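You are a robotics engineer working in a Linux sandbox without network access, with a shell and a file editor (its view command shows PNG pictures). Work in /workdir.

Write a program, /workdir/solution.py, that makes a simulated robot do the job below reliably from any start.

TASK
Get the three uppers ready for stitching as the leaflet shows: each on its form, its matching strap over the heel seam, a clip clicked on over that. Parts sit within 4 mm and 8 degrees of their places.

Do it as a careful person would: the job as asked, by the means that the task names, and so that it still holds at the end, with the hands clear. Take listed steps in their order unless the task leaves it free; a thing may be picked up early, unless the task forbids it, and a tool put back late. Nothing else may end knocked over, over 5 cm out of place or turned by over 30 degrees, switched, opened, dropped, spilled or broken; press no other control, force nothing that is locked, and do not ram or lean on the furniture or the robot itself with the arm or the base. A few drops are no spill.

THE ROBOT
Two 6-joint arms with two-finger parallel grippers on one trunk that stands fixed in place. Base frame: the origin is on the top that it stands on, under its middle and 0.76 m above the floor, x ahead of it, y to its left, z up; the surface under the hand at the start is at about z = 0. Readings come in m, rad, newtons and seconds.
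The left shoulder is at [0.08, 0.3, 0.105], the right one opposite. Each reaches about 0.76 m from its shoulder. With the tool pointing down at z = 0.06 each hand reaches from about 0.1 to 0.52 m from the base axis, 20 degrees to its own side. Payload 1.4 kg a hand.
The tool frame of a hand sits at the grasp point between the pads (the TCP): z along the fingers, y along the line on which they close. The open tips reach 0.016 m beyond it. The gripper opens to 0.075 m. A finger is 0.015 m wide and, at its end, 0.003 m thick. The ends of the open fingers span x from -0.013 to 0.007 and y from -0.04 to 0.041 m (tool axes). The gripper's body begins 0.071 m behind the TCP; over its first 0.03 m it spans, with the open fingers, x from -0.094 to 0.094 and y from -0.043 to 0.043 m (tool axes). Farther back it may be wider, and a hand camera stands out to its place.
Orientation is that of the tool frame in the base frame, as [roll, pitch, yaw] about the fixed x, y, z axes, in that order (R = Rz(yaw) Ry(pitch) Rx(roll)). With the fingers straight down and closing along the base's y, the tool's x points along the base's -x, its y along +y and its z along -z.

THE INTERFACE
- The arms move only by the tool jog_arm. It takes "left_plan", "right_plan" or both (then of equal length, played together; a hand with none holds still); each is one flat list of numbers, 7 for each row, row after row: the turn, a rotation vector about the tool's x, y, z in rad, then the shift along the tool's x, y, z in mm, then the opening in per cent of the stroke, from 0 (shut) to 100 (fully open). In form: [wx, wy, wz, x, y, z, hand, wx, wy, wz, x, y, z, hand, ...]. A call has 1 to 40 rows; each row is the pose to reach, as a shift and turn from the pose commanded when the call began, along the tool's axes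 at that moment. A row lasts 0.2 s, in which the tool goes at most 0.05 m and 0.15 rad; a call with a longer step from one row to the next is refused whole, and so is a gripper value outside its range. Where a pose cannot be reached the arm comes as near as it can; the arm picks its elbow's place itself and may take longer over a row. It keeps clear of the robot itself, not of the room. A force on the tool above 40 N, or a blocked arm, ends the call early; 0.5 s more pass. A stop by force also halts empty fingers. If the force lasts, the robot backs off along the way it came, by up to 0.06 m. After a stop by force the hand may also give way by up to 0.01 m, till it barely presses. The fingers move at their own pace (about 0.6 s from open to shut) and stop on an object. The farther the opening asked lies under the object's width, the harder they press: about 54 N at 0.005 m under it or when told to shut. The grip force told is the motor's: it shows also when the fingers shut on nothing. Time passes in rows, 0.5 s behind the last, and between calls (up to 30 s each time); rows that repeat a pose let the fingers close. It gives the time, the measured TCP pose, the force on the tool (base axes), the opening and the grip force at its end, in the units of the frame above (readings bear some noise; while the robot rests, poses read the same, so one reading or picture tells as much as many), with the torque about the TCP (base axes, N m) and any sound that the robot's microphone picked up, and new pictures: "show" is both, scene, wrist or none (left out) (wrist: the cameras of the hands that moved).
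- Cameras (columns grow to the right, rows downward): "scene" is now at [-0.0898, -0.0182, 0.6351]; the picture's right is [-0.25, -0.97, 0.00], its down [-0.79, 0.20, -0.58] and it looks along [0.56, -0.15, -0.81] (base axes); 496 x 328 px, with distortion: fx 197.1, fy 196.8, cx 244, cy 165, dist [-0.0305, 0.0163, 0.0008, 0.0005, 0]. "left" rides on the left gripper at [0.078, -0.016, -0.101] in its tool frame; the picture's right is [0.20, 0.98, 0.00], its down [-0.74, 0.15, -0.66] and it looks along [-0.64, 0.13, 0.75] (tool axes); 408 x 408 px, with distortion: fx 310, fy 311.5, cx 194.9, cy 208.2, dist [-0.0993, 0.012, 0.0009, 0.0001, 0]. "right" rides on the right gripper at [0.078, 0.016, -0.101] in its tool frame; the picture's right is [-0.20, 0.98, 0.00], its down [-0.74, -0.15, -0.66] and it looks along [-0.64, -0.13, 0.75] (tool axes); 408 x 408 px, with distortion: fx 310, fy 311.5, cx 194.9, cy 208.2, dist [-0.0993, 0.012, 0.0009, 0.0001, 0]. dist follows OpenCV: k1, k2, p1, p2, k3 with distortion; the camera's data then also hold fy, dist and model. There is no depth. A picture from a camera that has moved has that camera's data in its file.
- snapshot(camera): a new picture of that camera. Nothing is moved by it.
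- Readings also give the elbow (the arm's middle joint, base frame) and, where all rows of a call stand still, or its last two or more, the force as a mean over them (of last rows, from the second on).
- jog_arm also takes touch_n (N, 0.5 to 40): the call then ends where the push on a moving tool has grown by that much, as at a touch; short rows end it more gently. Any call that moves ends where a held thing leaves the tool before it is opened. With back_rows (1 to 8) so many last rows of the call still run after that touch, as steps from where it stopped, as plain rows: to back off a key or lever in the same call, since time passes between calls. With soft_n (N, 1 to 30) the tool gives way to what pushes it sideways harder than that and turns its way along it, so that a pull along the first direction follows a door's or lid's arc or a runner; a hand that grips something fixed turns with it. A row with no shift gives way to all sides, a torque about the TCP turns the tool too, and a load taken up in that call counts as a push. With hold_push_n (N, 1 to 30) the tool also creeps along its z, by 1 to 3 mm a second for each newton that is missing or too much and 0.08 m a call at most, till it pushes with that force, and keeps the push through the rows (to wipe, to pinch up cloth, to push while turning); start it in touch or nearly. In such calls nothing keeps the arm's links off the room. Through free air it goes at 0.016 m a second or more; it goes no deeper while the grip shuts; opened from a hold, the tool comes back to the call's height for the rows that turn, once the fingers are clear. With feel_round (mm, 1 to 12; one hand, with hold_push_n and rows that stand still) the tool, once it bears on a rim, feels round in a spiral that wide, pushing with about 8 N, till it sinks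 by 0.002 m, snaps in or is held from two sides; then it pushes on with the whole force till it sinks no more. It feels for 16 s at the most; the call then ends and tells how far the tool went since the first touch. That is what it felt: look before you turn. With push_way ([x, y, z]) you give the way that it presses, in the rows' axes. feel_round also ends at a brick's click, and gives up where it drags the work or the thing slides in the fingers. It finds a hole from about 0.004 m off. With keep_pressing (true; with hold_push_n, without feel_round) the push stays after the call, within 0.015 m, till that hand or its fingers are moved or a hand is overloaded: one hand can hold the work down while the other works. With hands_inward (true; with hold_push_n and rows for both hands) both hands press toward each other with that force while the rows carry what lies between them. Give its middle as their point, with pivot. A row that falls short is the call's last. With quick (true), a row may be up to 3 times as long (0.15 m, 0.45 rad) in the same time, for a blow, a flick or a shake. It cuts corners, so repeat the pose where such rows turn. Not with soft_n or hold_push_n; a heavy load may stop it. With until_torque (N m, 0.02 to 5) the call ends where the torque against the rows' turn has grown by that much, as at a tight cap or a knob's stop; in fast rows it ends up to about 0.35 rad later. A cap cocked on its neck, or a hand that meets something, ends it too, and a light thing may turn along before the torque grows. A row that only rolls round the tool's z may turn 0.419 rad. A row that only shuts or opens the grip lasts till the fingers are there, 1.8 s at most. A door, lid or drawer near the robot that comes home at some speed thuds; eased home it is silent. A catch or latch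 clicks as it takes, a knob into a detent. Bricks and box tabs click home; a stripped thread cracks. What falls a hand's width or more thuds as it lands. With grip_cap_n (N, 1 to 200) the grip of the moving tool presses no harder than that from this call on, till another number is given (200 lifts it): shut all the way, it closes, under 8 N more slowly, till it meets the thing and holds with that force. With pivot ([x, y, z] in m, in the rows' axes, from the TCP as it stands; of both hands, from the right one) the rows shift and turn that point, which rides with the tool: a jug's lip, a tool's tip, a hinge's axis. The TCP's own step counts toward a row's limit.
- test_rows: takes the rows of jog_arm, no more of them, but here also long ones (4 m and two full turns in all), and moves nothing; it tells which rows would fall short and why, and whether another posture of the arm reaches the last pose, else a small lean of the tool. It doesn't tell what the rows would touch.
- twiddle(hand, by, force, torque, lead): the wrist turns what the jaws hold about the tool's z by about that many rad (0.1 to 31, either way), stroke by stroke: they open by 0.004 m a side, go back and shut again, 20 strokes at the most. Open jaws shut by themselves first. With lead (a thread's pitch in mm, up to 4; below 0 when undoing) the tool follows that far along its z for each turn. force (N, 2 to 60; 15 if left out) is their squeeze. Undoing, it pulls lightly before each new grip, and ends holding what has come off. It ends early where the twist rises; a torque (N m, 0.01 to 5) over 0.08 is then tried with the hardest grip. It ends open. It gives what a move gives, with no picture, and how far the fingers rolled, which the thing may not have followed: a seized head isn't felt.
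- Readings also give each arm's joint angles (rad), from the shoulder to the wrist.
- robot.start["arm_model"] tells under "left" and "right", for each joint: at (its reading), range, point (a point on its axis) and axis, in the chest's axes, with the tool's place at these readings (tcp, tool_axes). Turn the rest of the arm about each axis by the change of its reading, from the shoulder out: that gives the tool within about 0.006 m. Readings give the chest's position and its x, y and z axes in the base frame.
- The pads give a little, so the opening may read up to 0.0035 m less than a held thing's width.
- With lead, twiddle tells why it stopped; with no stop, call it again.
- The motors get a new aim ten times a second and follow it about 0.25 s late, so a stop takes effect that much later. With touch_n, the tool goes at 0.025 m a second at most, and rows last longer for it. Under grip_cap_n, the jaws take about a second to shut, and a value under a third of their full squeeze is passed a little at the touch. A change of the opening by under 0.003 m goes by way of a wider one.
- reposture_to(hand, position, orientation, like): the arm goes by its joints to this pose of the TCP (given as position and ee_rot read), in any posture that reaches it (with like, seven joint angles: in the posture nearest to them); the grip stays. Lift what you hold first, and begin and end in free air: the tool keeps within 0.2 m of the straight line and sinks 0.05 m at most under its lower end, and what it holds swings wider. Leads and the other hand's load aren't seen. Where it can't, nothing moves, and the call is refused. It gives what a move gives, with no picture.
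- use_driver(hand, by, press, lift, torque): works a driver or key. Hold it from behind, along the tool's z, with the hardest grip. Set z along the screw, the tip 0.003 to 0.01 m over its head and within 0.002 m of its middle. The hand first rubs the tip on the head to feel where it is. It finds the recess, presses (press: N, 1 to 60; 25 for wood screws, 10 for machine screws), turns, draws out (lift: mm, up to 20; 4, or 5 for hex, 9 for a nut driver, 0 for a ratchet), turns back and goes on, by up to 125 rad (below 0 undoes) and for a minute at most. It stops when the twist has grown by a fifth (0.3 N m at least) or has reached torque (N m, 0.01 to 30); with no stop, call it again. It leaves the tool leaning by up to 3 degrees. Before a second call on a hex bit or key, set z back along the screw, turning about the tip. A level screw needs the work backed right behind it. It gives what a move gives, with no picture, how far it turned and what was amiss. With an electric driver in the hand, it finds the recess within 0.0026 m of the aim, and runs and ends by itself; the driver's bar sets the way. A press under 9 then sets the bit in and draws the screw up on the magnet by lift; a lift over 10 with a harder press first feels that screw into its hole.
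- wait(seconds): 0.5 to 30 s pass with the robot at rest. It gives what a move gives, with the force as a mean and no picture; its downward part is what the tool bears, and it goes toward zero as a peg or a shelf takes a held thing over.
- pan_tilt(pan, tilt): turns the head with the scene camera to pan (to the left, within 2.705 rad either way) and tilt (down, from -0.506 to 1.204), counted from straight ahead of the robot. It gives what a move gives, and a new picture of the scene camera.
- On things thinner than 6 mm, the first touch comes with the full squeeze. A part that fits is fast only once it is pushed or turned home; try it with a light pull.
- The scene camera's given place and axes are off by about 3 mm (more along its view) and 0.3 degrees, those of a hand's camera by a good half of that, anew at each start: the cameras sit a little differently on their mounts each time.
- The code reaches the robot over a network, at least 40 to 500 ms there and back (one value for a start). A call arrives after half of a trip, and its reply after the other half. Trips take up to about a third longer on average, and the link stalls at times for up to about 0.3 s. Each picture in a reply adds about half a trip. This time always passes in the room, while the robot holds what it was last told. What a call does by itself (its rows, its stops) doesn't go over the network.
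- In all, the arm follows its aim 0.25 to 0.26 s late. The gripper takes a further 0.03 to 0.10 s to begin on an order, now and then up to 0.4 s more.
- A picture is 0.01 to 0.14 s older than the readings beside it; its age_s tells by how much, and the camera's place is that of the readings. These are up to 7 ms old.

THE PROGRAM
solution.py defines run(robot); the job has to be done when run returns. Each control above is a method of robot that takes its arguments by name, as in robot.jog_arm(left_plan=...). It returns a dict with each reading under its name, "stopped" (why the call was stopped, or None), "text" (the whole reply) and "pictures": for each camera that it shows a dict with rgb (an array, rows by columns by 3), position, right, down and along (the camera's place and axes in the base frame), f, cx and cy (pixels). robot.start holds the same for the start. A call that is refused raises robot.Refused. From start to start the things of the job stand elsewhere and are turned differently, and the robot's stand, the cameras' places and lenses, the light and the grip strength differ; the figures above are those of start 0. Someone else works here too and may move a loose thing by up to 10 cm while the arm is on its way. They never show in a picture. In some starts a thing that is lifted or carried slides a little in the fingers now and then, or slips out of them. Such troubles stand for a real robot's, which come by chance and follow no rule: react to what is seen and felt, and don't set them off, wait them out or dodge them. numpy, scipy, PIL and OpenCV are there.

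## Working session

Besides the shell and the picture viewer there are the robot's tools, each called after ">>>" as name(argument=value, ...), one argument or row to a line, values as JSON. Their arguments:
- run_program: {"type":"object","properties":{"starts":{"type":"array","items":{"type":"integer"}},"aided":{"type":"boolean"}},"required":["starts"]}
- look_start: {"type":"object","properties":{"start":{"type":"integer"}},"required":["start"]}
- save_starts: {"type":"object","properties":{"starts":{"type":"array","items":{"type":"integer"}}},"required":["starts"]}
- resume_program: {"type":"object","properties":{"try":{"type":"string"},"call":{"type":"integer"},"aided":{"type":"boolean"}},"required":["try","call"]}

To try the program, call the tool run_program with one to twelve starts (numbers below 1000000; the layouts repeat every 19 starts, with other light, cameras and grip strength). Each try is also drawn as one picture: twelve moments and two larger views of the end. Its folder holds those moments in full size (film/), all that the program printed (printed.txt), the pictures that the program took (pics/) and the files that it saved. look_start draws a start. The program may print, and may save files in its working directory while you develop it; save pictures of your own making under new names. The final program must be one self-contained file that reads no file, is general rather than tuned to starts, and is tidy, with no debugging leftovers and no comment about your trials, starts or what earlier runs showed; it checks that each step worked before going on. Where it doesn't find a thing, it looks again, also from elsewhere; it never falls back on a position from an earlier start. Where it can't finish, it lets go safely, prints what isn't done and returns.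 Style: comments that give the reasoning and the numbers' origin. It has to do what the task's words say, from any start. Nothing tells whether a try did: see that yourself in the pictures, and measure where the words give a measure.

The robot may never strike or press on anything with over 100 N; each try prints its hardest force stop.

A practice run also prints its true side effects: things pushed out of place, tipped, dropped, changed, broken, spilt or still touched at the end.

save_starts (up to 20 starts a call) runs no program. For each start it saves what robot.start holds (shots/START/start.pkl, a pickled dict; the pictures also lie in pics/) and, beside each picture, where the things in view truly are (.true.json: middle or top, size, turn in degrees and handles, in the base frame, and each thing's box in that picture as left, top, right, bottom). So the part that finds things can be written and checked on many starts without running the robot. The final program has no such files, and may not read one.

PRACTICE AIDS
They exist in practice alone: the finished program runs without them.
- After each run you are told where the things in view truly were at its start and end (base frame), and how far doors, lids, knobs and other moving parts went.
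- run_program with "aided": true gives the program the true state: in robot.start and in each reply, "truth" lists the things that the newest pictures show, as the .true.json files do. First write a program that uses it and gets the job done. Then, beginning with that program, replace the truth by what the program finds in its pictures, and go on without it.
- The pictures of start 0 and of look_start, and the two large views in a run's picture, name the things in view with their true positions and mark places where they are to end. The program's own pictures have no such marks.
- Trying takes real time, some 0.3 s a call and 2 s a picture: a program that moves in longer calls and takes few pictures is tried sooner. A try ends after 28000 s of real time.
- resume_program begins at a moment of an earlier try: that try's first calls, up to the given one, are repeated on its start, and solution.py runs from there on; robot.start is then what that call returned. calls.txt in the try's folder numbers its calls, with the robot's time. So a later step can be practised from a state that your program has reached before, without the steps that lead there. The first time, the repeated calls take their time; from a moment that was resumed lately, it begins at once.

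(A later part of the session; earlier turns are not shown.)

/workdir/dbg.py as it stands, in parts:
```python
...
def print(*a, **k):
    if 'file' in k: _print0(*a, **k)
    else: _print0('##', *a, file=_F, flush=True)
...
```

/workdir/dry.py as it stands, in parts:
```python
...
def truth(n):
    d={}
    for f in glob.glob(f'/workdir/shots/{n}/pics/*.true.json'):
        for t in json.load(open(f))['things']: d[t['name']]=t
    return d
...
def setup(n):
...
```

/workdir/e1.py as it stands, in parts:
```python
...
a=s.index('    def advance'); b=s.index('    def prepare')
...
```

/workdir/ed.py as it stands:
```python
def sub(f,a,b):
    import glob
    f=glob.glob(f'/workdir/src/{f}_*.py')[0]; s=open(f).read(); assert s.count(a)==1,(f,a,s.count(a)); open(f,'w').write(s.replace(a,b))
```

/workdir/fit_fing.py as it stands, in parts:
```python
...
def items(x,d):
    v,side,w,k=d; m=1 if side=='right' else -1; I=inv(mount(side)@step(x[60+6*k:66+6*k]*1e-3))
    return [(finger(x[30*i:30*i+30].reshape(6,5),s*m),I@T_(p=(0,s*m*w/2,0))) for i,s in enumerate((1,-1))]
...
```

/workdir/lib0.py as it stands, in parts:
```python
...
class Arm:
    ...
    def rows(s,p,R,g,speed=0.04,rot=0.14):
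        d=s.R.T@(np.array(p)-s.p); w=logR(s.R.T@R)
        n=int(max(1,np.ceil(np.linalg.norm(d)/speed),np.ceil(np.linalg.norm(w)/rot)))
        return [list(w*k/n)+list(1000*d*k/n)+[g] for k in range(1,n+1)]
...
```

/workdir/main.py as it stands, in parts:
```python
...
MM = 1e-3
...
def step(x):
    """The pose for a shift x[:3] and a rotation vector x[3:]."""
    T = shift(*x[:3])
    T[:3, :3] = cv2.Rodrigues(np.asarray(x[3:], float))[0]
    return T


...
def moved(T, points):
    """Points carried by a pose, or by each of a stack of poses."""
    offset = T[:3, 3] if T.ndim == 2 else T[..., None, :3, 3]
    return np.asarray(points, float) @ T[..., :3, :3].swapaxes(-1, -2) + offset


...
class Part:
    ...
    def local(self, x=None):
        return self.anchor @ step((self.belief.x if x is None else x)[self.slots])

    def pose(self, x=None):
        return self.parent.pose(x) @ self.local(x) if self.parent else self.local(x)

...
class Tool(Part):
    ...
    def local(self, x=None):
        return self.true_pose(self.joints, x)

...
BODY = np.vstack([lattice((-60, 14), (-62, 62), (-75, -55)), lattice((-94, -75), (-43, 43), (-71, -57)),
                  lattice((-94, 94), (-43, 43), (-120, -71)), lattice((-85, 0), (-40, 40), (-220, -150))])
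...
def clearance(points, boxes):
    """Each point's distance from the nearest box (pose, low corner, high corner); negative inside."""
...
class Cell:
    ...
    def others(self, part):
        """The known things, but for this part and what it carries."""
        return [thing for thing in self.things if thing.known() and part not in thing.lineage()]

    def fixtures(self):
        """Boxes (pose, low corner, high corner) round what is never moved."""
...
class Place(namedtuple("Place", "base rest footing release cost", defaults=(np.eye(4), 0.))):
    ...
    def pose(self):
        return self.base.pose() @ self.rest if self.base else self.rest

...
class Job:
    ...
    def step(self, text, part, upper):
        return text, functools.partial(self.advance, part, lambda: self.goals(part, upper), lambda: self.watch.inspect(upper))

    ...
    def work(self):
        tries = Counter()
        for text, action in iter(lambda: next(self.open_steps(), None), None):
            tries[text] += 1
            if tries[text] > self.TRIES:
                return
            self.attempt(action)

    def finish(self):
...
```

```bash
cd /workdir && cat src/p8_watch.py src/p9_job.py
```

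```text
# --------------------------------------------------------------------------------- watching

ALONG = np.outer(np.arange(-20, 21) * MM, [1, 0, 0])  # how far along its edge a hanging part is looked for


def middle(part):
    return moved(part.pose(), part.mesh.middle)


def bearings(point, aside):
    """Yaws (degrees) for a look at a point: about so far aside from the right arm's line to it."""
    x, y, _ = point - SHOULDER["right"]
    return np.arctan2(y, x) / DEG + aside + np.array([0, -20, 20, -45, 45, -90, 90, 180])


class Watch:
    """Keeps the belief true with the hands' cameras."""

    def __init__(self, cell):
        self.cell, self.right = cell, cell.arms["right"]
        self.sweeps = Counter()

    def calibrate(self):
        """Views of the bolted board from several sides reveal the right arm's errors."""
        cell, arm, board = self.cell, self.right, self.cell.board
        board.loosen(spread(4, 4, 0.1, 0.05, 0.05, 0.5))
        arm.opening, seen = STROKE, 0
        for yaw, x, y in [(90, 0, -0.05), (130, 0.06, -0.04), (175, 0.06, -0.06), (60, -0.12, -0.05),
                          (5, -0.05, -0.05), (50, 0.02, -0.1)]:
            arm.travel(board.pose() @ shift(x, y, 0.13) @ pointing(yaw, 12))
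            cell.snap(arm)
            poses = [board.pose() @ turn(Z, angle * DEG) for angle in range(-9, 10, 3)]
            seen += (seen and not cell.look(arm, board, again=True)
                     or cell.search(cell.view, arm.camera, board, [Guess(None, None, poses, grid_of(0.04, 0.04))]))
        if seen < 3:
            board.lose()
            raise Trouble("the hand's camera does not see the board")

    def guesses(self, part, spot):
        """How a part may rest near a spot: in a place that it fits or, if it is big, level or leaning on something."""
        guesses = [Guess(place.base, place.footing, [place.rest], np.zeros((1, 3)) if part.big else ALONG)
                   for place in berths(self.cell, part) if np.linalg.norm(place.pose()[:3, 3] - spot) < 0.05]
        if not part.big:  # one picture is not enough to tell a fallen strap or clip from the things round it
            return guesses
        relief = Relief(self.cell.others(part))
        height, shifts = float(spot[2] + relief.sunk(spot[None], relief.exact)), grid_of(0.06, 0.06)

        def poses(height, tilts):
            return [resting(part, shift(*spot) @ turn(Z, yaw * DEG) @ turn(Y, tilt * DEG) @ shift(*-part.mesh.middle), height)
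                    for yaw in np.arange(0, 360, 7.5) for tilt in tilts]

        guesses += [Guess(None, ON_TABLE, poses(level, [0]), shifts) for level in {0., height}]
        return guesses + ([Guess(None, ASTRAY, poses(height, [-15, 15]), shifts)] if part.kind else [])

    def refind(self, arm, part):
        """Search the last picture round where a part was."""
        if not self.cell.search(self.cell.view, arm.camera, part, self.guesses(part, middle(part))):
            part.lose()
            raise Trouble(f"the {part.name} is not where it was")

    def locate(self, arm, part):
        """Make sure in a new picture where a part is that the hand is about to take, and what it rests on."""
        expected, things = part.pose(), [thing for thing in part.lineage()[::-1] if thing is not self.cell.board]
        for thing in things:
            thing.loosen()
        missing = self.cell.look(arm, *things)
        for thing in things:
            if thing in missing and thing.sigma is not FALLEN:  # that may lie out of sight; the grip will tell
                self.refind(arm, thing)
        if any(apart(expected, part.pose()) > [0.025, 15 * DEG]):
            raise Trouble(f"the {part.name} has moved")

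    def check_hold(self, arm, base=None):
        """See how the held part sits in the fingers, and where the thing is that it goes on."""
        cell, part = self.cell, arm.held
        bases = [] if base in (None, cell.board) else [base]
        for thing in [part] + bases:
            thing.loosen()
        missing = cell.look(arm, part, *bases, lenient=True)
        if part in missing:  # it slides down between the pads and swings about them
            poses = [shift(z=0.01) @ turn(Y, angle * DEG) @ shift(z=-0.01) @ part.local() for angle in range(-30, 31, 6)]
            slides = np.outer(np.arange(-0.6, 0.1, 0.02) * np.ptp(part.mesh.points[:, 2]), [0, 0, 1])
            if not cell.search(cell.view, arm.camera, part, [Guess(arm.tool, part.sigma, poses, slides)]):
                raise Trouble(f"the {part.name} is not seen in the fingers")
        part.sigma = part.kind.slip
        if base in missing and bases:
            self.refind(arm, base)
            raise Trouble(f"the {base.name} has moved")

    def inspect(self, upper):
        """Look at an upper on its form and at what hangs on its heel; if in doubt, from other sides too."""
        cell, arm, seat = self.cell, self.right, seat_of(self.cell, upper)
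        things = doubtful = [upper] + cell.riders(upper)
        # From the side a strap stands out against the background; from a little behind, the form's tag shows too.
        for yaws in [(20, 160, 90), (160, 20, 90), (65, 115, 90)]:
            if doubtful and arm.gaze((seat.pose() @ HOOK[upper.paint])[:3, 3], 0.17, heading(seat.pose()) / DEG + np.array(yaws)):
                for thing in doubtful:
                    thing.loosen(LET_GO)
                missing = cell.look(arm, *doubtful)
                doubtful = [thing for thing in doubtful if thing in missing]
        for rider in things[1:]:
            rider.sigma = ON_EDGE
        if seat.holds(upper):
            upper.put(cell.board, levelled(upper.local(), BOARD_TOP * MM), ON_FORM)
        for thing in doubtful:
            self.refind(arm, thing)

    def survey_holder(self):
        """See which way the holder faces and which strap hangs where, from more sides if the fingers hide one."""
        cell, arm, holder = self.cell, self.right, self.cell.holder
        views = [holder.pose() @ turn(Z, side * DEG) @ shift(-0.04, 0, 0.12) @ pointing(0, 10) for side in range(-150, 180, 60)]
        arm.opening = STROKE
        for T in sorted(views, key=lambda T: -arm.margin(arm.within_reach(T)))[:3]:
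            straps = [strap for strap in cell.straps.values() if strap.anchor is None and strap.lost_at is None]
            if straps:
                arm.travel(T)
                cell.look(arm)
                self.refind(arm, holder)
            for strap in straps:
                cell.search(cell.view, arm.camera, strap, [Guess(holder, ON_EDGE, STRAP_SLOTS, ALONG)])

    def identify(self, part, spot):
        """Search two close pictures round a spot for a big part; the second looks across what the first has shown."""
        cell, arm, yaws = self.cell, self.right, bearings(spot, 0)
        for _ in range(2):
            part.parent = part.anchor = None
            if not arm.gaze(spot, 0.25, yaws):
                return False
            cell.look(arm)
            if not cell.search(cell.view, arm.camera, part, self.guesses(part, spot)):
                return False
            spot, yaws = middle(part), heading(part.pose()) / DEG + np.array([20, -20, 160, -160, 50, -50, 130, -130])
        return True

    def pinpoint(self, part, spot):
        """Work out how a fallen strap or clip lies near a spot, from a picture from above and three from the sides."""
        cell, arm, sights = self.cell, self.right, []
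        for aside, lean in [(90, -20), (100, 5), (0, 5), (-100, 5)]:
            if arm.gaze(spot, 0.21, bearings(spot, aside), lean):
                cell.look(arm)
                if not sights:
                    near = [blob for blob in cell.blobs(cell.view, arm.camera, part, 6) if np.linalg.norm(blob - spot) < 0.05]
                    if not near:
                        return False
                    spot = near[0]
                sights.append(cell.sight(cell.view, arm.camera, part))
        relief = Relief(cell.others(part))
        T, support = likeliest(sights, part, spot, relief) if len(sights) > 1 else (None, 0)
        if support < 70:  # mm²; a part in the open gets 200 to 500, one against its own colour about 110
            return False
        part.put(None, up(T, max(relief.sunk(moved(T, part.mesh.points), relief.narrowed), 0)), FALLEN)
        for place in berths(cell, part):  # it may have fallen back onto an edge
            off = gap(place.pose(), T)
            if all(abs(off) < spread(24, 6, 5, 25, 25, 35)):
                part.put(place.base, place.rest @ shift(off[X]), place.footing)
        return True

    def sweep(self, part):
        """Go over the table with the right hand's camera, outward from where the part was; each time from another side."""
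        cell, arm, tried = self.cell, self.right, []
        aside, lean = [(90, -15), (0, 5), (-90, 5)][self.sweeps[part] % 3]
        origin = (cell.board.pose() if part.lost_at is None else part.lost_at)[:3, 3] * [1, 1, 0]
        for point in [origin] + sorted(bench(cell, 0.14), key=lambda point: np.linalg.norm(point - origin)):
            if arm.gaze(point, 0.29, bearings(point, aside), lean):
                cell.look(arm)
                blobs = cell.blobs(cell.view, arm.camera, part, 24 if part.big else 6)
                for spot in [spot for spot in blobs if all(np.linalg.norm(spot - other) > 0.025 for other in tried)][:2]:
                    tried.append(spot)
                    if (self.identify if part.big else self.pinpoint)(part, spot):
                        return
        self.sweeps[part] += 1
        raise Trouble(f"the {part.name} is nowhere to be seen")

    def seek(self, part):
        """Find a part that is not known, or the thing that it rests on."""
        part = part.lineage()[-1]
        if part.big:
            self.cell.find(part)
        elif part.lost_at is None:
            self.survey_holder()
        if not part.known():
            self.sweep(part)


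# ---------------------------------------------------------------------------------- the job

class Job:
    TRIES = 24  # searches and moves that one step may take, stops on the way and failed ones included

    def __init__(self, robot):
        self.cell = Cell(robot)
        self.watch = Watch(self.cell)
        self.calibrated = self.reviewed = False
        self.fast = set()  # the clips that have clicked on
        self.failed = {part: [] for part in self.cell.things}  # grips that did not work out
        self.errands = []  # parts that must be moved out of the way first, and where to
        self.fumbles = 0  # troubles since the held part was taken

    # -- taking and putting

    def take(self, arm, part, grip):
        cell, kind, fallen = self.cell, part.kind, part.sigma is FALLEN
        first, second = (0.07, 0.03) if fallen else kind.hovers  # it may lie between things that are 55 mm high

        def goal(height=0.):
            T = part.pose() @ grip.pose
            return up(T, height + min(Relief(cell.others(part)).lift(T, grip), kind.give))

        for other in set(cell.arms.values()) - {arm}:
            other.park()
        arm.opening = grip.opening
        arm.travel(goal(first))
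        self.watch.locate(arm, part)
        self.failed[part].append(grip)  # till it has worked
        for height in (first, second)[not fallen:]:
            arm.settle(arm.within_reach(goal(height)), 1.5 * MM)
        self.watch.locate(arm, part)
        stride = 3.5 * MM if fallen else second / 4
        left = arm.lower(goal(), stride, 9 * MM)
        if left > stride:
            raise Trouble(f"the fingers met something {left / MM:.0f} mm before the {part.name}")
        if part.big:
            self.watch.locate(arm, part)
        if not fallen:  # there the fingertips may stand on the table
            arm.settle(goal(), 1.5 * MM if part.big else 0.9 * MM)
        arm.grip(0)
        if abs(arm.width / grip.span - 1) > 0.3:
            width = arm.width
            arm.grip(grip.opening)
            raise Trouble(f"the fingers closed to {width / MM:.1f} mm on the {part.name}")
        # The pads centre the part and turn it flat against them; how far a slanted one rolls is uncertain.
        origin = Place(part.parent, part.local(), part.sigma)
        error = gap(arm.tool.pose(), part.pose() @ grip.pose) * [1, 0, 1, 0, 1, 0]
        roll = apart(grip.pose, grip.hold)[1] * np.array([0, 0.03, 0, 0.8, 0, 0.2])
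        arm.held, arm.grasp, self.fumbles = part, grip, 0
        part.put(arm.tool, step(error) @ inverse(grip.hold), np.hypot(kind.slip, roll))
        if not self.lift_off(arm, origin.base):
            self.let_go(arm, origin)
            self.watch.inspect(origin.base)
            raise Trouble(f"the {origin.base.name} came along with the {part.name}")
        self.fast.discard(part)
        if fallen:
            arm.rise(0.075 - kind.approach[0][0])
        self.watch.check_hold(arm)
        self.failed[part].clear()

    def lift_off(self, arm, base):
        """Raise the held part and tell whether it came free.  If a heel comes along, both go down again."""
        start, height = arm.tool.pose(), arm.held.kind.approach[0][0]
        if base and base.kind is UPPER_KIND:
            arm.draw_up(0.027, base.pose()[:3, 1])  # 5 mm more than a strap's short leg
            base.loosen()
            if base in self.cell.look(arm, base):
                arm.lower(start, 3 * MM)
                return False
            height -= 0.027
        arm.rise(height)
        return True

    def put(self, arm, place):
        cell, part, kind = self.cell, arm.held, arm.held.kind
        pressed, clicks = kind is CLIP_KIND and place.base in cell.uppers.values(), cell.clicks

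        def goal(height=0., back=0.):
            return up(place.pose() @ shift(y=-back) @ place.release @ inverse(part.local()), height)

        arm.travel(goal(*kind.approach[0]))
        if place.base:  # the table is found by touch alone
            self.watch.check_hold(arm, place.base)
            for offsets in kind.approach[1:]:
                arm.settle(arm.within_reach(goal(*offsets)), 0.8 * MM)
                self.watch.check_hold(arm, place.base)
            arm.settle(goal(*kind.approach[-1]), 0.8 * MM)
        lift = Relief(cell.others(part)).lift(goal(), arm.grasp)
        if lift > kind.fall or arm.margin(goal()) < -JOINT_MARGIN:
            raise Trouble(f"the {part.name} has slid too far in the fingers")
        if pressed:  # a clip clicks at about 5 N; it gets up to 16
            arm.lower(goal(-4 * MM), kind.stride, 18 * MM)
            home = cell.clicks > clicks
        else:  # the others fall the last bit
            home = arm.lower(goal(max(lift, 0.5 * MM)), kind.stride) < 6 * MM or not place.base
        if not home and self.lift_off(arm, place.base):  # what holds against a pull is home too
            raise Trouble(f"the {part.name} did not go home")
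        if pressed:
            self.fast.add(part)
        self.let_go(arm, place)

    def let_go(self, arm, place):
        part, arm.held = arm.held, None
        part.put(place.base, place.rest, place.footing)
        arm.grip(arm.grasp.opening)
        if place.footing is FALLEN:  # it topples as it is let go, so it must be looked for
            part.lose()
        arm.rise(0.05 if part.big else 0.03)

    def put_away(self, arm):
        """Free the hand: hang the part up or, if it keeps giving trouble, set it on the table as it is held."""
        cell, part = self.cell, arm.held
        places = spots(cell, part, part.kind.rests + [part.pose() @ shift(*inverse(part.pose())[:3, 3])])
        self.put(arm, Planner(cell, part).next_move(places + (perches(cell, part) if self.fumbles < 3 else []))[2])

    # -- the steps

    def goals(self, part, upper):
        if part is upper:
            return [seat_of(self.cell, upper)]
        # An upper may sit 1.5 mm to one side on its form.  The strap goes halfway between its seam and the
        # form's middle, and the clip halfway between the seam and the strap, so that each is close to both.
        hook = HOOK[upper.paint]
        if part.kind is STRAP_KIND:
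            return [Place(upper, hook @ shift(gap(upper.local() @ hook, SEAT[upper.paint] @ hook)[X] / 2), ON_EDGE)]
        seat = hook @ shift(*gap(hook, self.cell.straps[upper.paint].local())[:2] / 2) @ CLIP_SEAT
        return [Place(upper, seat @ turn(Z, way), ON_EDGE) for way in (0, np.pi)]

    def advance(self, part, goals, check):
        """Do what is due next to get the part to one of the places that `goals` lists, and then `check`."""
        self.reviewed = False
        arm = next((arm for arm in self.cell.arms.values() if arm.held), None)
        if arm and (arm.held is not part or self.fumbles >= 3):
            self.put_away(arm)
        elif not part.known():
            self.watch.seek(part)
        else:
            places = goals()
            if not arm:
                try:
                    if len(self.failed[part]) >= 2 and self.make_room(part):
                        return
                    arm, grip, _ = Planner(self.cell, part).next_move(places, self.failed[part])
                except Trouble:
                    self.make_room(part)
                    raise
                self.take(arm, part, grip)
            place = Planner(self.cell, part).next_move(places)[2]
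            self.put(arm, place)
            if any(place is goal for goal in places):
                check()

    def make_room(self, part):
        """For a part that has fallen into or against an upper: plan to set that aside and get the part off the board."""
        cell = self.cell
        near = {upper: np.linalg.norm(moved(upper.pose(), upper.mesh.points) - middle(part), axis=1).min()
                for upper in cell.uppers.values() if upper.parent is cell.board}
        if part.sigma is not FALLEN or min(near.values(), default=1) > 0.11:  # so far the hand's body reaches
            return False
        upper = min(near, key=near.get)
        self.errands = [(upper, lambda: spots(cell, upper, upper.kind.rests)),
                        (part, lambda: perches(cell, part) + spots(cell, part, part.kind.rests))]
        self.failed[part].clear()
        part.lose()  # it may roll when the upper is gone
        return True

    def step(self, text, part, upper):
        return text, functools.partial(self.advance, part, lambda: self.goals(part, upper), lambda: self.watch.inspect(upper))

    def prepare(self):
        cell = self.cell
        cell.find(cell.board, cell.holder, *cell.uppers.values())
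        if not cell.board.known():
            raise Trouble("the head's camera does not see the board")
        self.watch.calibrate()
        self.calibrated = True

    def review(self):
        for upper in self.cell.uppers.values():
            self.watch.inspect(upper)
        self.reviewed = True

    def open_steps(self):
        """What is left to do, in the leaflet's order: a text and an action for each step."""
        cell = self.cell
        if not self.calibrated:
            yield "finding the board", self.prepare
        if not cell.holder.known():
            yield "finding the holder", functools.partial(self.watch.seek, cell.holder)
        for part, goals in self.errands:
            yield f"the {part.name} out of the way", functools.partial(self.advance, part, goals, lambda: self.errands.pop(0))
        for paint in (BLACK, BLUE, RED):  # black first: that clears the table beside the board
            upper = cell.uppers[paint]
            if not seat_of(cell, upper).holds(upper):
                yield self.step(f"the {upper.name} on its form", upper, upper)
        bare = [upper for upper in cell.uppers.values() if not self.fast & set(cell.riders(upper))]
        for upper in bare:  # red first: its strap may need a stop on a free heel
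            strap = cell.straps[upper.paint]
            if not Place(upper, HOOK[upper.paint], ON_EDGE).holds(strap):
                yield self.step(f"the {strap.name} over its seam", strap, upper)
        for upper in bare:
            free = [clip for clip in cell.clips if clip not in self.fast or clip.parent not in cell.uppers.values()]
            clip = max(free, key=lambda clip: clip.parent is not cell.holder)  # one that is on its way comes first
            yield self.step(f"a clip on the {upper.name}", clip, upper)
        if not self.reviewed:
            yield "the last look at all three", self.review

    def attempt(self, action):
        """Run an action; after trouble, draw the hands up."""
        try:
            action()
        except Trouble as trouble:
            print(f"Trouble: {trouble}.")
            self.fumbles += 1
            for part in self.cell.things:
                if part.sigma is FALLEN:  # the fingers may have shoved it
                    part.lose()
            for arm in self.cell.arms.values():
                if arm.tool.pose()[2, 3] < 0.11:
                    with contextlib.suppress(Trouble):
                        arm.rise(0.04)

    def work(self):
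        tries = Counter()
        for text, action in iter(lambda: next(self.open_steps(), None), None):
            tries[text] += 1
            if tries[text] > self.TRIES:
                return
            self.attempt(action)

    def finish(self):
        for arm in self.cell.arms.values():
            for _ in range(5):
                if arm.held:
                    self.attempt(functools.partial(self.put_away, arm))
            self.attempt(arm.park)
        left = [text for text, _ in self.open_steps()]
        print(f"Not done: {'; '.join(left)}." if left else "All three uppers are ready for stitching.")


def run(robot):
    job = Job(robot)
    try:
        job.work()
    finally:
        job.finish()
```

```bash
cd /workdir && cat dry.py dryall.sh dbg.py drop.py ev.sh ev2.sh build.py
```

```text
"""Dry run with an ideal arm and no vision: checks logic, reach and routes."""
import sys,pickle,json,glob,time,numpy as np
import main as M
from main import *
np.set_printoptions(precision=0,suppress=True,linewidth=200)
def gname(part, g):
    z, x, y = g.hold[:3, 2], g.hold[:3, 0], g.hold[:3, 1]
    if part.kind is UPPER_KIND:
        z, x = g.pose[:3, 2], g.pose[:3, 0]
        return f'{"h" if x[1]<0 else "t"}{np.arcsin(-np.sign(x[1])*z[1])/DEG:.0f}'+(f's{np.arcsin(z[0])/DEG:.0f}' if abs(z[0])>.01 else '')
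    if abs(y[2]) > .9: return f'E{np.arctan2(-z[0], z[1])/DEG:.0f}' + (f'r{gap(g.hold, g.pose)[5]/DEG:.0f}' if apart(g.hold, g.pose)[1] > .1 else '')
    yaw = np.arctan2(-y[0], y[1]); z = turn(Z, -yaw)[:3, :3] @ z; d = gap(g.hold, g.pose)[3:]/DEG
    return f'{"AWBV"[round(yaw/DEG/90)%4]}{np.arctan2(z[0], -z[2])/DEG:.0f}' + (f'r{d[2]:.0f}s{d[0]:.0f}' if g.opening-g.span < .01399 or abs(d).max() > 1 else '') + ('low' if moved(g.hold, [1.4*MM, 0, .011])[2] < (-.01 if part.kind is STRAP_KIND else 0) else '')
def truth(n):
    d={}
    for f in glob.glob(f'/workdir/shots/{n}/pics/*.true.json'):
        for t in json.load(open(f))['things']: d[t['name']]=t
    return d
EXTRA={1:dict(centre=[.255,-.675],yaw=-55),6:dict(centre=[.24,-.62],yaw=-90),11:dict(centre=[.059,-.611],yaw=-122),18:dict(centre=[.266,-.609],yaw=-76)}
class R:
    class Refused(Exception): pass
    def __init__(s,n):
        s.start=pickle.load(open(f'/workdir/shots/{n}/start.pkl','rb')); s.r={k:v for k,v in s.start.items() if k!='pictures'}; s.rows=0; s.calls=0; s.worst=[]; s.out=[]
    def pan_tilt(s,**k): return dict(s.r,pictures={'scene':None})
    def snapshot(s,camera): return {'pictures':{camera:None}}
    def jog_arm(s,**k):
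        side='right' if 'right_plan' in k else 'left'; rows=np.reshape(k[side+'_plan'],(-1,7)); arm=s.cell.arms[side]; T0=P=arm.reading; s.calls+=1
        assert len(rows)<=40
        for r in rows:
            T=T0@step(np.r_[r[3:6]*MM,r[:3]]); d=apart(P,T); P=T; s.rows+=1
            if d[0]>0.05 or d[1]>0.15: raise s.Refused(f'step {d*1e3}')
            m=joint_margin(solve_joints(side,T))
            if m<-0.001: s.out.append(f'unreachable row {T[:3,3]*1e3} {m:.3f}')
            if len(rows)>10:
                pts=moved(T,np.vstack([BODY[::2],arm.fingers.mesh.points]+([moved(arm.held.local(),arm.held.mesh.points[::10])] if arm.held else [])))
                B=s.cell.obstacles(arm.held); c=np.array([clearance(pts,[b]) for b in B]); s.worst.append((c.min(),f'c{s.calls} box{np.unravel_index(c.argmin(),c.shape)[0]} {T[:3,3]*1e3}'))
        s.r[side+'_position']=T[:3,3]; s.r[side+'_ee_rot']=Rotation.from_matrix(T[:3,:3]).as_euler('xyz')
        o=rows[-1,6]/100*0.075
        s.r[side+'_grip_width']=o if o>0 else s.span
        s.r['heard']='snap' if arm.held and arm.held.kind is CLIP_KIND and 0.06<arm.held.pose()[2,3]<0.073 and len(rows)==1 else None
        return dict(s.r,stopped=None)
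def setup(n):
    t=truth(n); r=R(n); job=Job(r); cell=r.cell=job.cell
    if 'strap holder' not in t: t['strap holder']=EXTRA[n]
    if 'red moulded upper' not in t: t['red moulded upper']=dict(centre=[.42,-.6],yaw=-170)
    def P(k): return shift(*t[k]['centre'][:2])@turn(Z,t[k]['yaw']*DEG)
    L=np.array(t['leaflet']['centre'][:2]); bx=0.34 if L[0]>0.57 else 0.29; by=min((-0.229,-0.28,-0.33,-0.38),key=lambda y:abs(y-(L[1]-0.012)))
    def find(*parts):
        for p in parts:
            p.put(None,shift(bx,by)@turn(Z,-90*DEG) if p is cell.board else P('strap holder') if p is cell.holder else P(NAMES[p.paint]+' moulded upper'),ON_TABLE)
        for a in cell.arms.values(): a.park()
    cell.find=find; cell.snap=lambda arm:setattr(cell,'view',None); cell.look=lambda arm,*w,**k:(setattr(cell,'view',None),[])[1]
    def search(view,camera,part,guesses):
        if part.kind is STRAP_KIND: part.put(cell.holder,STRAP_SLOTS[[BLACK,BLUE,RED].index(part.paint)],ON_EDGE)
        return True
    cell.search=search; job.watch.refind=lambda *a:None
    take,put=job.take,job.put
    name=gname
    def tk(arm,part,g):
        r.span=g.span; l=Relief(cell.others(part)).lift(part.pose()@g.pose,g)
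        r.out.append(f'{part.name[:3]}{part.name.split()[-1][0].upper()}{"L" if arm.side=="left" else ""} {name(part,g)}'+(f'^{l*1e3:.0f}' if l>.0005 else '')); take(arm,part,g)
    def pt(arm,p):
        part=arm.held; l=Relief(cell.others(part)).lift(p.pose()@p.release@inverse(part.local()),arm.grasp)
        if l>.0005: r.out[-1]+=f'v{l*1e3:.0f}'
        if p.cost or p.base is cell.holder: r.out[-1]+=f'>{p.base.name[:5] if p.base else p.pose()[:2,3]*1e3}'+(f'/{np.arcsin(p.release[0,2])/DEG:.0f}' if p.release[0,2] else '')
        put(arm,p)
    job.take,job.put=tk,pt
    M.print=lambda *a,**k: r.out.append(a[0]) if not a[0].startswith('All') else None
    return r,job,cell
def dry(n):
    r,job,cell=setup(n); t0=time.time(); job.work(); job.finish()
    w=sorted(r.worst)[0]
    print(n,f'{time.time()-t0:.0f}s c{r.calls} r{r.rows} clr {w[0]*1e3:.0f}',' | '.join(r.out[:16]),flush=True)
if __name__=='__main__':
    for n in sys.argv[1:] or range(19): dry(int(n))
export OMP_NUM_THREADS=1 OPENBLAS_NUM_THREADS=1; (python3 dry.py 0 1 2 3 4 5 6 7 8 9 > v/d1.txt 2>&1 &  python3 dry.py 10 11 12 13 14 15 16 17 18 > v/d2.txt 2>&1; wait); cat v/d1.txt v/d2.txt | cut -c1-400 | head -50
# ---- development only
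import pickle as _pk, time as _tm, traceback as _tb
np.set_printoptions(precision=1, suppress=True, linewidth=200)
_LOG, _N, _U = [], [0], np.array([1e3, 1e3, 1e3, 57.3, 57.3, 57.3])
_F = open('trace.txt', 'w')
def _t(*a): print(*a, file=_F, flush=True)
_PARTS, _STATES = [], {}
def gname(part, g):
    z, x, y = g.hold[:3, 2], g.hold[:3, 0], g.hold[:3, 1]
    if part.kind is UPPER_KIND:
        z, x = g.pose[:3, 2], g.pose[:3, 0]
        return f'{"h" if x[1]<0 else "t"}{np.arcsin(-np.sign(x[1])*z[1])/DEG:.0f}'+(f's{np.arcsin(z[0])/DEG:.0f}' if abs(z[0])>.01 else '')
    if abs(y[2]) > .9: return f'E{np.arctan2(-z[0], z[1])/DEG:.0f}' + (f'r{gap(g.hold, g.pose)[5]/DEG:.0f}' if apart(g.hold, g.pose)[1] > .1 else '')
    yaw = np.arctan2(-y[0], y[1]); z = turn(Z, -yaw)[:3, :3] @ z; d = gap(g.hold, g.pose)[3:]/DEG
    return f'{"AWBV"[round(yaw/DEG/90)%4]}{np.arctan2(z[0], -z[2])/DEG:.0f}' + (f'r{d[2]:.0f}s{d[0]:.0f}' if g.opening-g.span < .01399 or abs(d).max() > 1 else '') + ('low' if moved(g.hold, [1.4*MM, 0, .011])[2] < (-.01 if part.kind is STRAP_KIND else 0) else '')
def _wrap(cls, name):
    def deco(f):
        old = getattr(cls, name); setattr(cls, name, lambda self, *a, **k: f(old, self, *a, **k))
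    return deco
@_wrap(Part, '__init__')
def _(old, self, *a, **k): old(self, *a, **k); _PARTS.append(self)
def _ix(p): return None if p is None else _PARTS.index(p)
def _state(self, camera, subjects):
    _N[0] += 1
    _STATES[_N[0]] = dict(x=self.belief.x.copy(), P=self.belief.P.astype(np.float32), parts=[(_ix(p.parent), p.anchor, p.sigma) for p in _PARTS], call=len(_LOG),
        arms={s: (a.tool.joints, a.width, _ix(a.held)) for s, a in self.arms.items()}, camera=_ix(camera), subjects=[_ix(p) for p in subjects])
_IN = [None]
@_wrap(Cell, 'fit')
def _(old, self, view, camera, subjects, start=None):
    f = old(self, view, camera, subjects, start)
    if _IN[0] is not None: _IN[0].append(f'{f.matched[subjects[0]]}/{f.shown[subjects[0]]}'); return f
    _state(self, camera, subjects)
    _t(f'  fit{_N[0]} c{len(_LOG)}', ' '.join(f'{p.name}:{f.matched[p]}/{f.shown[p]}' for p in subjects), 'cam', gap(camera.pose(), camera.pose(f.x))*_U)
    return f
@_wrap(Cell, 'search')
def _(old, self, view, camera, part, guesses):
    _state(self, camera, [part]); _IN[0] = []; t = _tm.process_time()
    try: ok = old(self, view, camera, part, guesses)
    finally: fits, _IN[0] = _IN[0], None
    _t(f'  search{_N[0]} c{len(_LOG)} {part.name} {ok} {_tm.process_time()-t:.0f}s', *fits, *([part.parent and part.parent.name, gap(np.eye(4), part.pose())*_U, 'sig', part.sigma[2]*1e3] if ok else []))
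    return ok
def _pack(r):
    r = dict(r)
    if r.get('pictures'): r['pictures'] = {n: dict(p, rgb=cv2.imencode('.png', p['rgb'])[1]) for n, p in r['pictures'].items()}
    return r
@_wrap(Cell, 'call')
def _(old, self, control, **k):
    r = old(self, control, **k); _LOG.append((control, k, _pack(r)))
    odd = [l for l in r['text'].split('\n') if not l.startswith(('left_', 'right_', 'chest', 'head', 'time', 'right joints', 'left joints'))]
    if control == 'jog_arm':
        s = 'right' if 'right_plan' in k else 'left'; a = self.arms[s]
        _t(f'c{len(_LOG)} t{r["time"]:.0f} {s[0]} n{len(k[s+"_plan"])//7}', a.tool.pose()[:3, 3]*1e3, 'F', a.force, f'w{a.width*1e3:.1f}', *odd)
    elif odd and control != 'snapshot': _t(control, *odd)
    return r
@_wrap(Cell, '__init__')
def _(old, self, robot): old(self, robot); globals()['_CELL'] = self
@_wrap(Job, 'take')
def _(old, self, arm, part, g):
    print('take', part.name, arm.side, gname(part, g), 'from', part.parent and part.parent.name, gap(np.eye(4), part.pose())*_U)
    old(self, arm, part, g)
@_wrap(Job, 'put')
def _(old, self, arm, place):
    print('put', arm.held.name, 'on', place.base and place.base.name, gap(np.eye(4), place.pose())*_U, 'tilt', round(np.arcsin(place.release[0, 2])/DEG)); old(self, arm, place)
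@_wrap(Job, 'let_go')
def _(old, self, arm, place):
    print('let go', arm.held.name, 'off', gap(place.pose() @ place.release, arm.held.pose())*_U); old(self, arm, place)
@_wrap(Watch, 'check_hold')
def _(old, self, arm, base=None):
    old(self, arm, base); print('hold', arm.held.name, gap(inverse(arm.grasp.hold), arm.held.local())*_U)
@_wrap(Watch, 'inspect')
def _(old, self, upper):
    old(self, upper)
    print('inspect', upper.name, gap(SEAT[upper.paint], upper.local())*_U if upper.parent else 'astray', *[x for r in self.cell.riders(upper) for x in (r.name, gap(HOOK[upper.paint], r.local())*_U)])
_print0 = print
def print(*a, **k):
    if 'file' in k: _print0(*a, **k)
    else: _print0('##', *a, file=_F, flush=True)
_run0 = run
def run(robot):
    t = _tm.process_time()
    try: _run0(robot)
    except Exception: _print0(_tb.format_exc().strip().split('\n')[-1]); print('\n'.join(l for l in _tb.format_exc().split('\n') if '^^' not in l and '~~' not in l)[-900:])
    _print0(*[l.strip()[3:].replace('Trouble: the ', '')[:70] for l in open('trace.txt') if l.startswith(('## Trouble', '## Not', '## All'))][-6:], sep=' | ')
    for p in _CELL.things:
        if p.known(): _t('END', p.name, p.pose()[:3, 3]*1e3, round(heading(p.pose())/DEG, 1), p.parent and p.parent.name)
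    _t('arm', _CELL.belief.x[_CELL.arms['right'].tool.slots][12:]/DEG)
    print('calls', len(_LOG), 'cpu', round(_tm.process_time()-t), 'time', _CELL.reply['time'])
    _pk.dump((_pack(robot.start), _LOG), open('log.pkl', 'wb')); _pk.dump(_STATES, open('states.pkl', 'wb'))
# ---- development only: lets carried small parts go at a random moment
_RNG = np.random.default_rng(int(_tm.time() * 1e3) % 2**31)
_DROPS = {}
_KINDS, _SHARE = (STRAP_KIND, CLIP_KIND), 0.75
@_wrap(Job, 'put')
def _(old, self, arm, place):
    part = arm.held
    if part not in _DROPS and part.kind in _KINDS:
        _DROPS[part] = _RNG.random() if _RNG.random() < _SHARE else None
    old(self, arm, place)
@_wrap(Cell, 'call')
def _(old, self, control, **k):
    for s, arm in self.arms.items():
        if s + '_plan' in k and _DROPS.get(arm.held) is not None and len(k[s + '_plan']) > 28:
            rows = np.reshape(k[s + '_plan'], (-1, 7)); n = int(np.clip((_DROPS[arm.held] * 1.3 - 0.1) * len(rows), 0, len(rows) - 1)); _DROPS[arm.held] = None
            rows = np.vstack([rows[:n + 1], rows[n], rows[n], rows[n], rows[n], rows[n]]); rows[n:n + 3, 6] = 100 * arm.grasp.opening / STROKE
            k[s + '_plan'] = rows.ravel().tolist(); print('FORCED drop', arm.held.name, 'row', n)
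    return old(self, control, **k)
@_wrap(Job, 'open_steps')
def _(old, self):
    for text, action in old(self):
        if text not in _SKIP: yield text, action
_SKIP, _TRIED = set(), Counter()
def _work(self):
    for text, action in iter(lambda: next(self.open_steps(), None), None):
        _TRIED[text] += 1
        if _TRIED[text] > 12: print('Not done GIVEN UP', text); _SKIP.add(text); _TRIED[text] = 0
        else: self.attempt(action)
        if len(_SKIP) > 1: return
Job.work = _work
#!/bin/bash
# events of a run prefix: ev.sh 013
for d in runs/$1_start*; do echo "== $d $(grep '## calls' $d/trace.txt)"; grep -n "## Trouble\|## Not\|Error\|stopped\|short\|heard: [^s]\|reach" $d/trace.txt | cut -c1-${2:-150} | head -${3:-8}; done
#!/bin/bash
# recovery story of a run
awk '/FORCED|left the fingers/{on=1} on' runs/$1/trace.txt | grep "^## \(take\|put\|Trouble\|FORCED\|Not\|let\|insp\)\|search" | sed 's/  */ /g; s/## //; s/Trouble: the/!/; s/from where it is to its place//' | uniq -c | sed 's/^ *1 //' | cut -c1-${2:-170}
import glob,sys
src=''.join(open(f).read() for f in sorted(glob.glob('/workdir/src/p*.py')))
open('/workdir/main.py','w').write(src.rstrip()+'\n')
open('/workdir/solution.py','w').write(src.rstrip()+'\n'+''.join('\n\n'+open(f).read() for f in sys.argv[1:]))
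import dis,builtins,types,importlib
sys.path.insert(0,'/workdir'); M=importlib.import_module('main'); used=set()
def walk(c):
    for i in dis.get_instructions(c):
        if i.opname in('LOAD_GLOBAL','LOAD_NAME','LOAD_ATTR'): used.add(i.argval)
        if i.opname=='LOAD_GLOBAL' and not hasattr(M,i.argval) and not hasattr(builtins,i.argval): print('UNDEFINED',i.argval,c.co_name)
    for k in c.co_consts:
        if isinstance(k,types.CodeType): walk(k)
walk(compile(src,'main','exec'))
un=[n for n in vars(M) if not n.startswith('__') and n not in used and n!='run']+[n for c in vars(M).values() if isinstance(c,type) and c.__module__=='main' for n in vars(c) if not n.startswith('_') and n not in used]
if un: print('unused',un)
```

```bash
cd /workdir && python3 build.py && cat > t.py <<'E'
import sys
from dry import *
n=int(sys.argv[1])
r,job,cell=setup(n)
old=r.jog_arm
def jog(**k):
    n0=len(r.worst); x=old(**k)
    w=r.worst[n0:]
    if w and min(w)[0]<0.008:
        arm=[a for a in cell.arms.values() if a.side+'_plan' in k][0]
        names=['table','pole','footL','baseL','footR','baseR','leaflet']+[t.name for t in cell.others(arm.held)]
        b=int(min(w)[1].split('box')[1].split()[0])
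        print(round(min(w)[0]*1e3),min(w)[1],names[b],arm.side,arm.held and arm.held.name,'row',w.index(min(w)),len(w),r.out[-1:] , 'from',arm.reading[:3,3]*1e3,'to',x[arm.side+'_position']*1e3)
    return x
r.jog_arm=jog
job.work(); job.finish(); print(r.out)
E
export OMP_NUM_THREADS=1; (python3 t.py 12 > v/d1.txt; python3 t.py 0 >> v/d1.txt) & (python3 t.py 7 > v/d2.txt;  python3 t.py 9 >> v/d2.txt); wait; cat v/d1.txt v/d2.txt
```

```text
unused ['poses', 'shifts']
-28 c76 box6 [ 529. -516.  100.] leaflet right red upper row 0 30 ['redU h-8s-22^8'] from [ 527. -514.   66.] to [ 302. -117.   78.]
['blaU h8', 'bluUL h8>[290. 131.]', 'bluU h8', 'redU h-8s-22^8', 'redS A10>black', 'redS B10', 'blaS A10', 'bluS A15v1', 'cliC A0', 'cliC A10', 'cliC A10']
5 c27 box11 [329. 165.  89.] blue upper right None row 20 22 ['bluU h16s-8^1'] from [ 215. -212.  116.] to [329. 165.  89.]
['blaU h8', 'bluU h16s-8^1', 'redU h8', 'redS A10>black', 'redS B10', 'blaS A10', 'bluS A15v1', 'cliC A10', 'cliC A10', 'cliC A10']
-5 c37 box9 [ 308. -397.   70.] red upper right blue upper row 25 27 ['bluU h8'] from [202. 159.  58.] to [ 308. -397.   70.]
-6 c55 box10 [ 411. -511.   87.] blue upper right red upper row 0 25 ['redU h8'] from [ 406. -508.   58.] to [ 302. -167.   70.]
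['blaU h-8', 'bluU h8', 'redU h8', 'redS A-5v2', 'blaS A10', 'bluS A15v1', 'cliC A10', 'cliC A10', 'cliC A10']
4 c53 box6 [ 486. -518.   92.] leaflet right red upper row 0 26 ['redU h-8s-8'] from [ 483. -516.   58.] to [ 302. -116.   70.]
['blaU h8', 'bluU h22', 'redU h-8s-8', 'redS A10>black', 'redS B10', 'blaS A10', 'bluS A15v1', 'cliC A10', 'cliC A10', 'cliC A10']
```

```bash
cd /workdir && cat > t.py <<'E'
import sys
from dry import *
n=int(sys.argv[1]); print({k:v for k,v in truth(n).items() if k in('leaflet','red moulded upper')})
r,job,cell=setup(n)
old=r.jog_arm
def jog(**k):
    arm=[a for a in cell.arms.values() if a.side+'_plan' in k][0]
    if arm.held and arm.held.name=='red upper':
        T0=arm.reading; rows=np.reshape(k[arm.side+'_plan'],(-1,7)); B=cell.fixtures()[-1:]
        for q in rows[:8]:
            T=T0@step(np.r_[q[3:6]*MM,q[:3]]); c=clearance(moved(T,BODY),B); d=clearance(moved(T@arm.held.local(),arm.held.mesh.points),B)
            if min(c.min(),d.min())<.03: print(r.calls,T[:3,3]*1e3,T[:3,2]*100,round(c.min()*1e3),BODY[c.argmin()]*1e3,moved(T,BODY[c.argmin()])*1e3,round(d.min()*1e3))
    return old(**k)
r.jog_arm=jog
job.work(); print(cell.board.pose()[:3,3])
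E
export OMP_NUM_THREADS=1; python3 t.py 12 > v/d1.txt & python3 t.py 9 > v/d2.txt; wait; cat v/d1.txt v/d2.txt | cut -c1-700
```

```text
{'red moulded upper': {'name': 'red moulded upper', 'centre': [0.532, -0.549, 0.027], 'size': [0.077, 0.232, 0.055], 'yaw': -171.0, 'tilt': 0, 'foot_top_z': [0.0, 0.055]}, 'leaflet': {'name': 'leaflet', 'centre': [0.595, -0.179, 0.135], 'size': [0.42, 0.183, 0.27], 'yaw': -87.0, 'tilt': 0, 'foot_top_z': [0.0, 0.27]}}
74 [ 527. -514.   38.] [ 34.  20. -92.] 3 [ 70.  43. -71.] [ 527. -454.  129.] -35
74 [ 527. -514.   45.] [ 34.  20. -92.] 4 [ 70.  43. -71.] [ 527. -454.  136.] -35
74 [ 527. -514.   52.] [ 34.  20. -92.] 6 [ 70.  43. -71.] [ 527. -454.  143.] -33
74 [ 527. -514.   59.] [ 34.  20. -92.] 8 [ 47.  43. -71.] [ 532. -476.  147.] -33
74 [ 527. -514.   66.] [ 34.  20. -92.] 9 [ 47.  43. -71.] [ 532. -476.  154.] -33
74 [ 527. -514.   66.] [ 34.  20. -92.] 9 [ 47.  43. -71.] [ 532. -476.  154.] -33
75 [ 529. -516.  100.] [ 41.  17. -90.] 17 [ 47.  43. -71.] [ 528. -476.  186.] -30
75 [ 530. -517.  133.] [ 47.  14. -87.] 29 [ 47.  43. -71.] [ 523. -474.  218.] -26
75 [ 529. -516.  167.] [ 53.  11. -84.] 31 [ 14.  62. -55.] [ 548. -497.  246.] -22
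75 [ 527. -514.  200.] [ 59.   8. -80.] 38 [ 14.  62. -55.] [ 539. -492.  280.] -14
75 [ 507. -501.  212.] [ 58.   9. -81.] 52 [ 14.  62. -55.] [ 520. -478.  292.] 4
75 [ 486. -486.  221.] [ 57.  11. -81.] 70 [-11.  62. -55.] [ 506. -487.  302.] 26
[ 0. -0.  0.]
{'red moulded upper': {'name': 'red moulded upper', 'centre': [0.484, -0.551, 0.027], 'size': [0.077, 0.232, 0.055], 'yaw': -179.0, 'tilt': 0, 'foot_top_z': [0.0, 0.055]}, 'leaflet': {'name': 'leaflet', 'centre': [0.598, -0.194, 0.135], 'size': [0.42, 0.183, 0.27], 'yaw': -88.0, 'tilt': 0, 'foot_top_z': [0.0, 0.27]}}
51 [ 483. -516.   30.] [ 14.  14. -98.] 12 [ 70.  43. -71.] [ 514. -456.  115.] -12
51 [ 483. -516.   37.] [ 14.  14. -98.] 14 [ 70.  43. -71.] [ 514. -456.  122.] -11
51 [ 483. -516.   44.] [ 14.  14. -98.] 15 [ 70.  43. -71.] [ 514. -456.  129.] -10
51 [ 483. -516.   51.] [ 14.  14. -98.] 17 [ 70.  43. -71.] [ 514. -456.  136.] -8
51 [ 483. -516.   58.] [ 14.  14. -98.] 19 [ 70.  43. -71.] [ 514. -456.  143.] -6
51 [ 483. -516.   58.] [ 14.  14. -98.] 19 [ 70.  43. -71.] [ 514. -456.  143.] -6
52 [ 486. -518.   92.] [ 20.  11. -97.] 30 [ 47.  43. -71.] [ 512. -478.  175.] -1
52 [ 486. -518.  126.] [ 26.   8. -96.] 41 [ 14.  62. -55.] [ 531. -506.  196.] 6
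52 [ 483. -516.  160.] [ 32.   5. -95.] 46 [ 14.  62. -55.] [ 524. -502.  232.] 16
[ 0. -0.  0.]
```

>>> look_start(
  start=12,
)

```text
time: 0.0
left_position: [0.3962, 0.2966, 0.1279]
left_ee_rot: [-3.138, -0.018, -3.141]
left_wrist_force: [0.0, -0.6, 0.1]
left_wrist_torque: [0.02, -0.02, 0.03]
left_grip_width: 0.0751
left_finger_force: 0.0
left_joint angles: [0.007, 0.443, 0.0, 1.274, 1.442, 1.567, 0.007]
left_elbow: [0.1938, 0.2973, 0.3446]
right_position: [0.3928, -0.2971, 0.1242]
right_ee_rot: [3.138, -0.037, 3.14]
right_wrist_force: [1.6, -1.0, 0.3]
right_wrist_torque: [-0.01, 0.0, -0.02]
right_grip_width: 0.0752
right_finger_force: 0.0
right_joint angles: [0.005, 0.449, 0.0, 1.285, 1.447, 1.566, 0.007]
right_elbow: [0.1938, -0.2966, 0.3437]
chest position: [0.0001, -0.0001, 0.105]
chest axes: [[1.0, 0.0, 0.0], [0.0, 1.0, 0.0], [0.0, 0.0, 1.0]]
head pan, tilt: [-0.222, 1.012]
pictures: runs/022_start12/pics/000_scene.png, runs/022_start12/pics/000_right.png, runs/022_start12/pics/000_left.png
```

View /workdir/runs/022_start12/pics/000_scene.png

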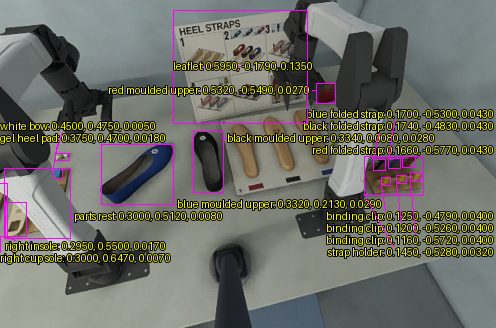

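```bash
cd /workdir && cp -r src bak/src022 && python3 - <<'E'
from ed import sub
sub('p6', "np.array([-0.05, -0.05, 0]), np.array([0.055, 0.05, 0.15]))]", "np.array([-0.06, -0.06, 0]), np.array([0.065, 0.06, 0.15]))]")
E
python3 build.py dbg.py && bash dryall.sh
```

```text
unused ['poses', 'shifts']
0 21s c251 r1098 clr 5 blaU h8 | bluU h16s-8^1 | redU h8 | redS A10>black | redS B10 | blaS A10 | bluS A15v1 | cliC A10 | cliC A10 | cliC A10
1 18s c219 r994 clr 8 blaU h8 | bluU h8 | redU h16s-8^1 | redS A10 | blaS A10 | bluS A15v1 | cliC A10 | cliC A10 | cliC A10
2 17s c214 r917 clr 11 blaU h8 | bluU h-8 | redU h8 | redS A15 | blaS A10 | bluS A15v1 | cliC A10 | cliC A10 | cliC A10
3 24s c250 r1152 clr 12 blaU h8 | bluU h8 | redU h8 | redS A5>black | redS B5 | blaS A5 | bluS A0v3 | cliC A0 | cliC A10 | cliC A10
4 21s c213 r915 clr 8 blaU h8 | bluU h16 | redU h8 | redS A-5v2 | blaS A10 | bluS A15v1 | cliC A10 | cliC A10 | cliC A10
5 24s c244 r1120 clr 10 blaU h8 | bluU h22 | redU h8 | redS A0>holde/25 | redS B10 | blaS A10 | bluS A15v1 | cliC A10 | cliC A10 | cliC A10
6 25s c250 r1062 clr 10 blaU h8 | bluU h-8 | redU h16 | redS A10>black | redS B10 | blaS A10 | bluS A15v1 | cliC A10 | cliC A10 | cliC A10
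7 21s c216 r974 clr -6 blaU h-8 | bluU h8 | redU h8 | redS A-5v2 | blaS A10 | bluS A15v1 | cliC A10 | cliC A10 | cliC A10
8 23s c249 r1104 clr 13 blaU h8^7 | bluU h8 | redU h8 | redS A10>black | redS B10 | blaS A10 | bluS A15v1 | cliC A10 | cliC A10 | cliC A10
9 29s c250 r1063 clr 4 blaU h8 | bluU h16 | redU h-8s-8 | redS A10>black | redS B10 | blaS A10 | bluS A15v1 | cliC A10 | cliC A10 | cliC A10
10 18s c212 r911 clr 7 blaU h8 | bluU h22s-7^1v8 | redU h8 | redS A-10v3 | blaS A10 | bluS A15v1 | cliC A10 | cliC A0 | cliC A10
11 24s c239 r1186 clr 13 blaU h8 | bluU t8>[300.  90.] | bluU h8 | redU h0 | redS A5 | blaS A-15v4 | bluS A0v3 | cliC A-5 | cliC A10 | cliC A5
12 26s c274 r1194 clr -28 blaU h8 | bluUL h8>[290. 131.] | bluU h8 | redU h-8s-22^8 | redS A10>black | redS B10 | blaS A5 | bluS A15v1 | cliC A0 | cliC A10 | cliC A10
13 22s c251 r1082 clr 9 blaU h8 | bluU h16 | redU h0 | redS A10>black | redS B10 | blaS A5 | bluS A15v1 | cliC A0 | cliC A10 | cliC A10
14 23s c215 r1136 clr 14 blaU h-8 | bluU h-8 | redU h8 | redS B-10v3 | blaS B10 | bluS A0v3 | cliC B5 | cliC A5 | cliC A0
15 25s c250 r1057 clr 7 blaU h8 | bluU h22s-14^5 | redU h8 | redS A10>black | redS B10 | blaS A-5v2 | bluS A15v1 | cliC A-5 | cliC A10 | cliC A10
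16 23s c215 r1059 clr 7 blaU h8 | bluU h0s-15^4 | redU h0 | redS B-5v2 | blaS A10 | bluS A15v1 | cliC A10 | cliC A10 | cliC A10
17 26s c249 r1128 clr 5 blaU h8 | bluU h16s-14^5 | redU h8 | redS A5>black | redS B5 | blaS B-10v3 | bluS A0v3 | cliC W10 | cliC A10 | cliC A10
18 19s c215 r925 clr 14 blaU h8 | bluU h8 | redU h16 | redS A5 | blaS A10 | bluS A15v1 | cliC A10 | cliC A10 | cliC A10
```

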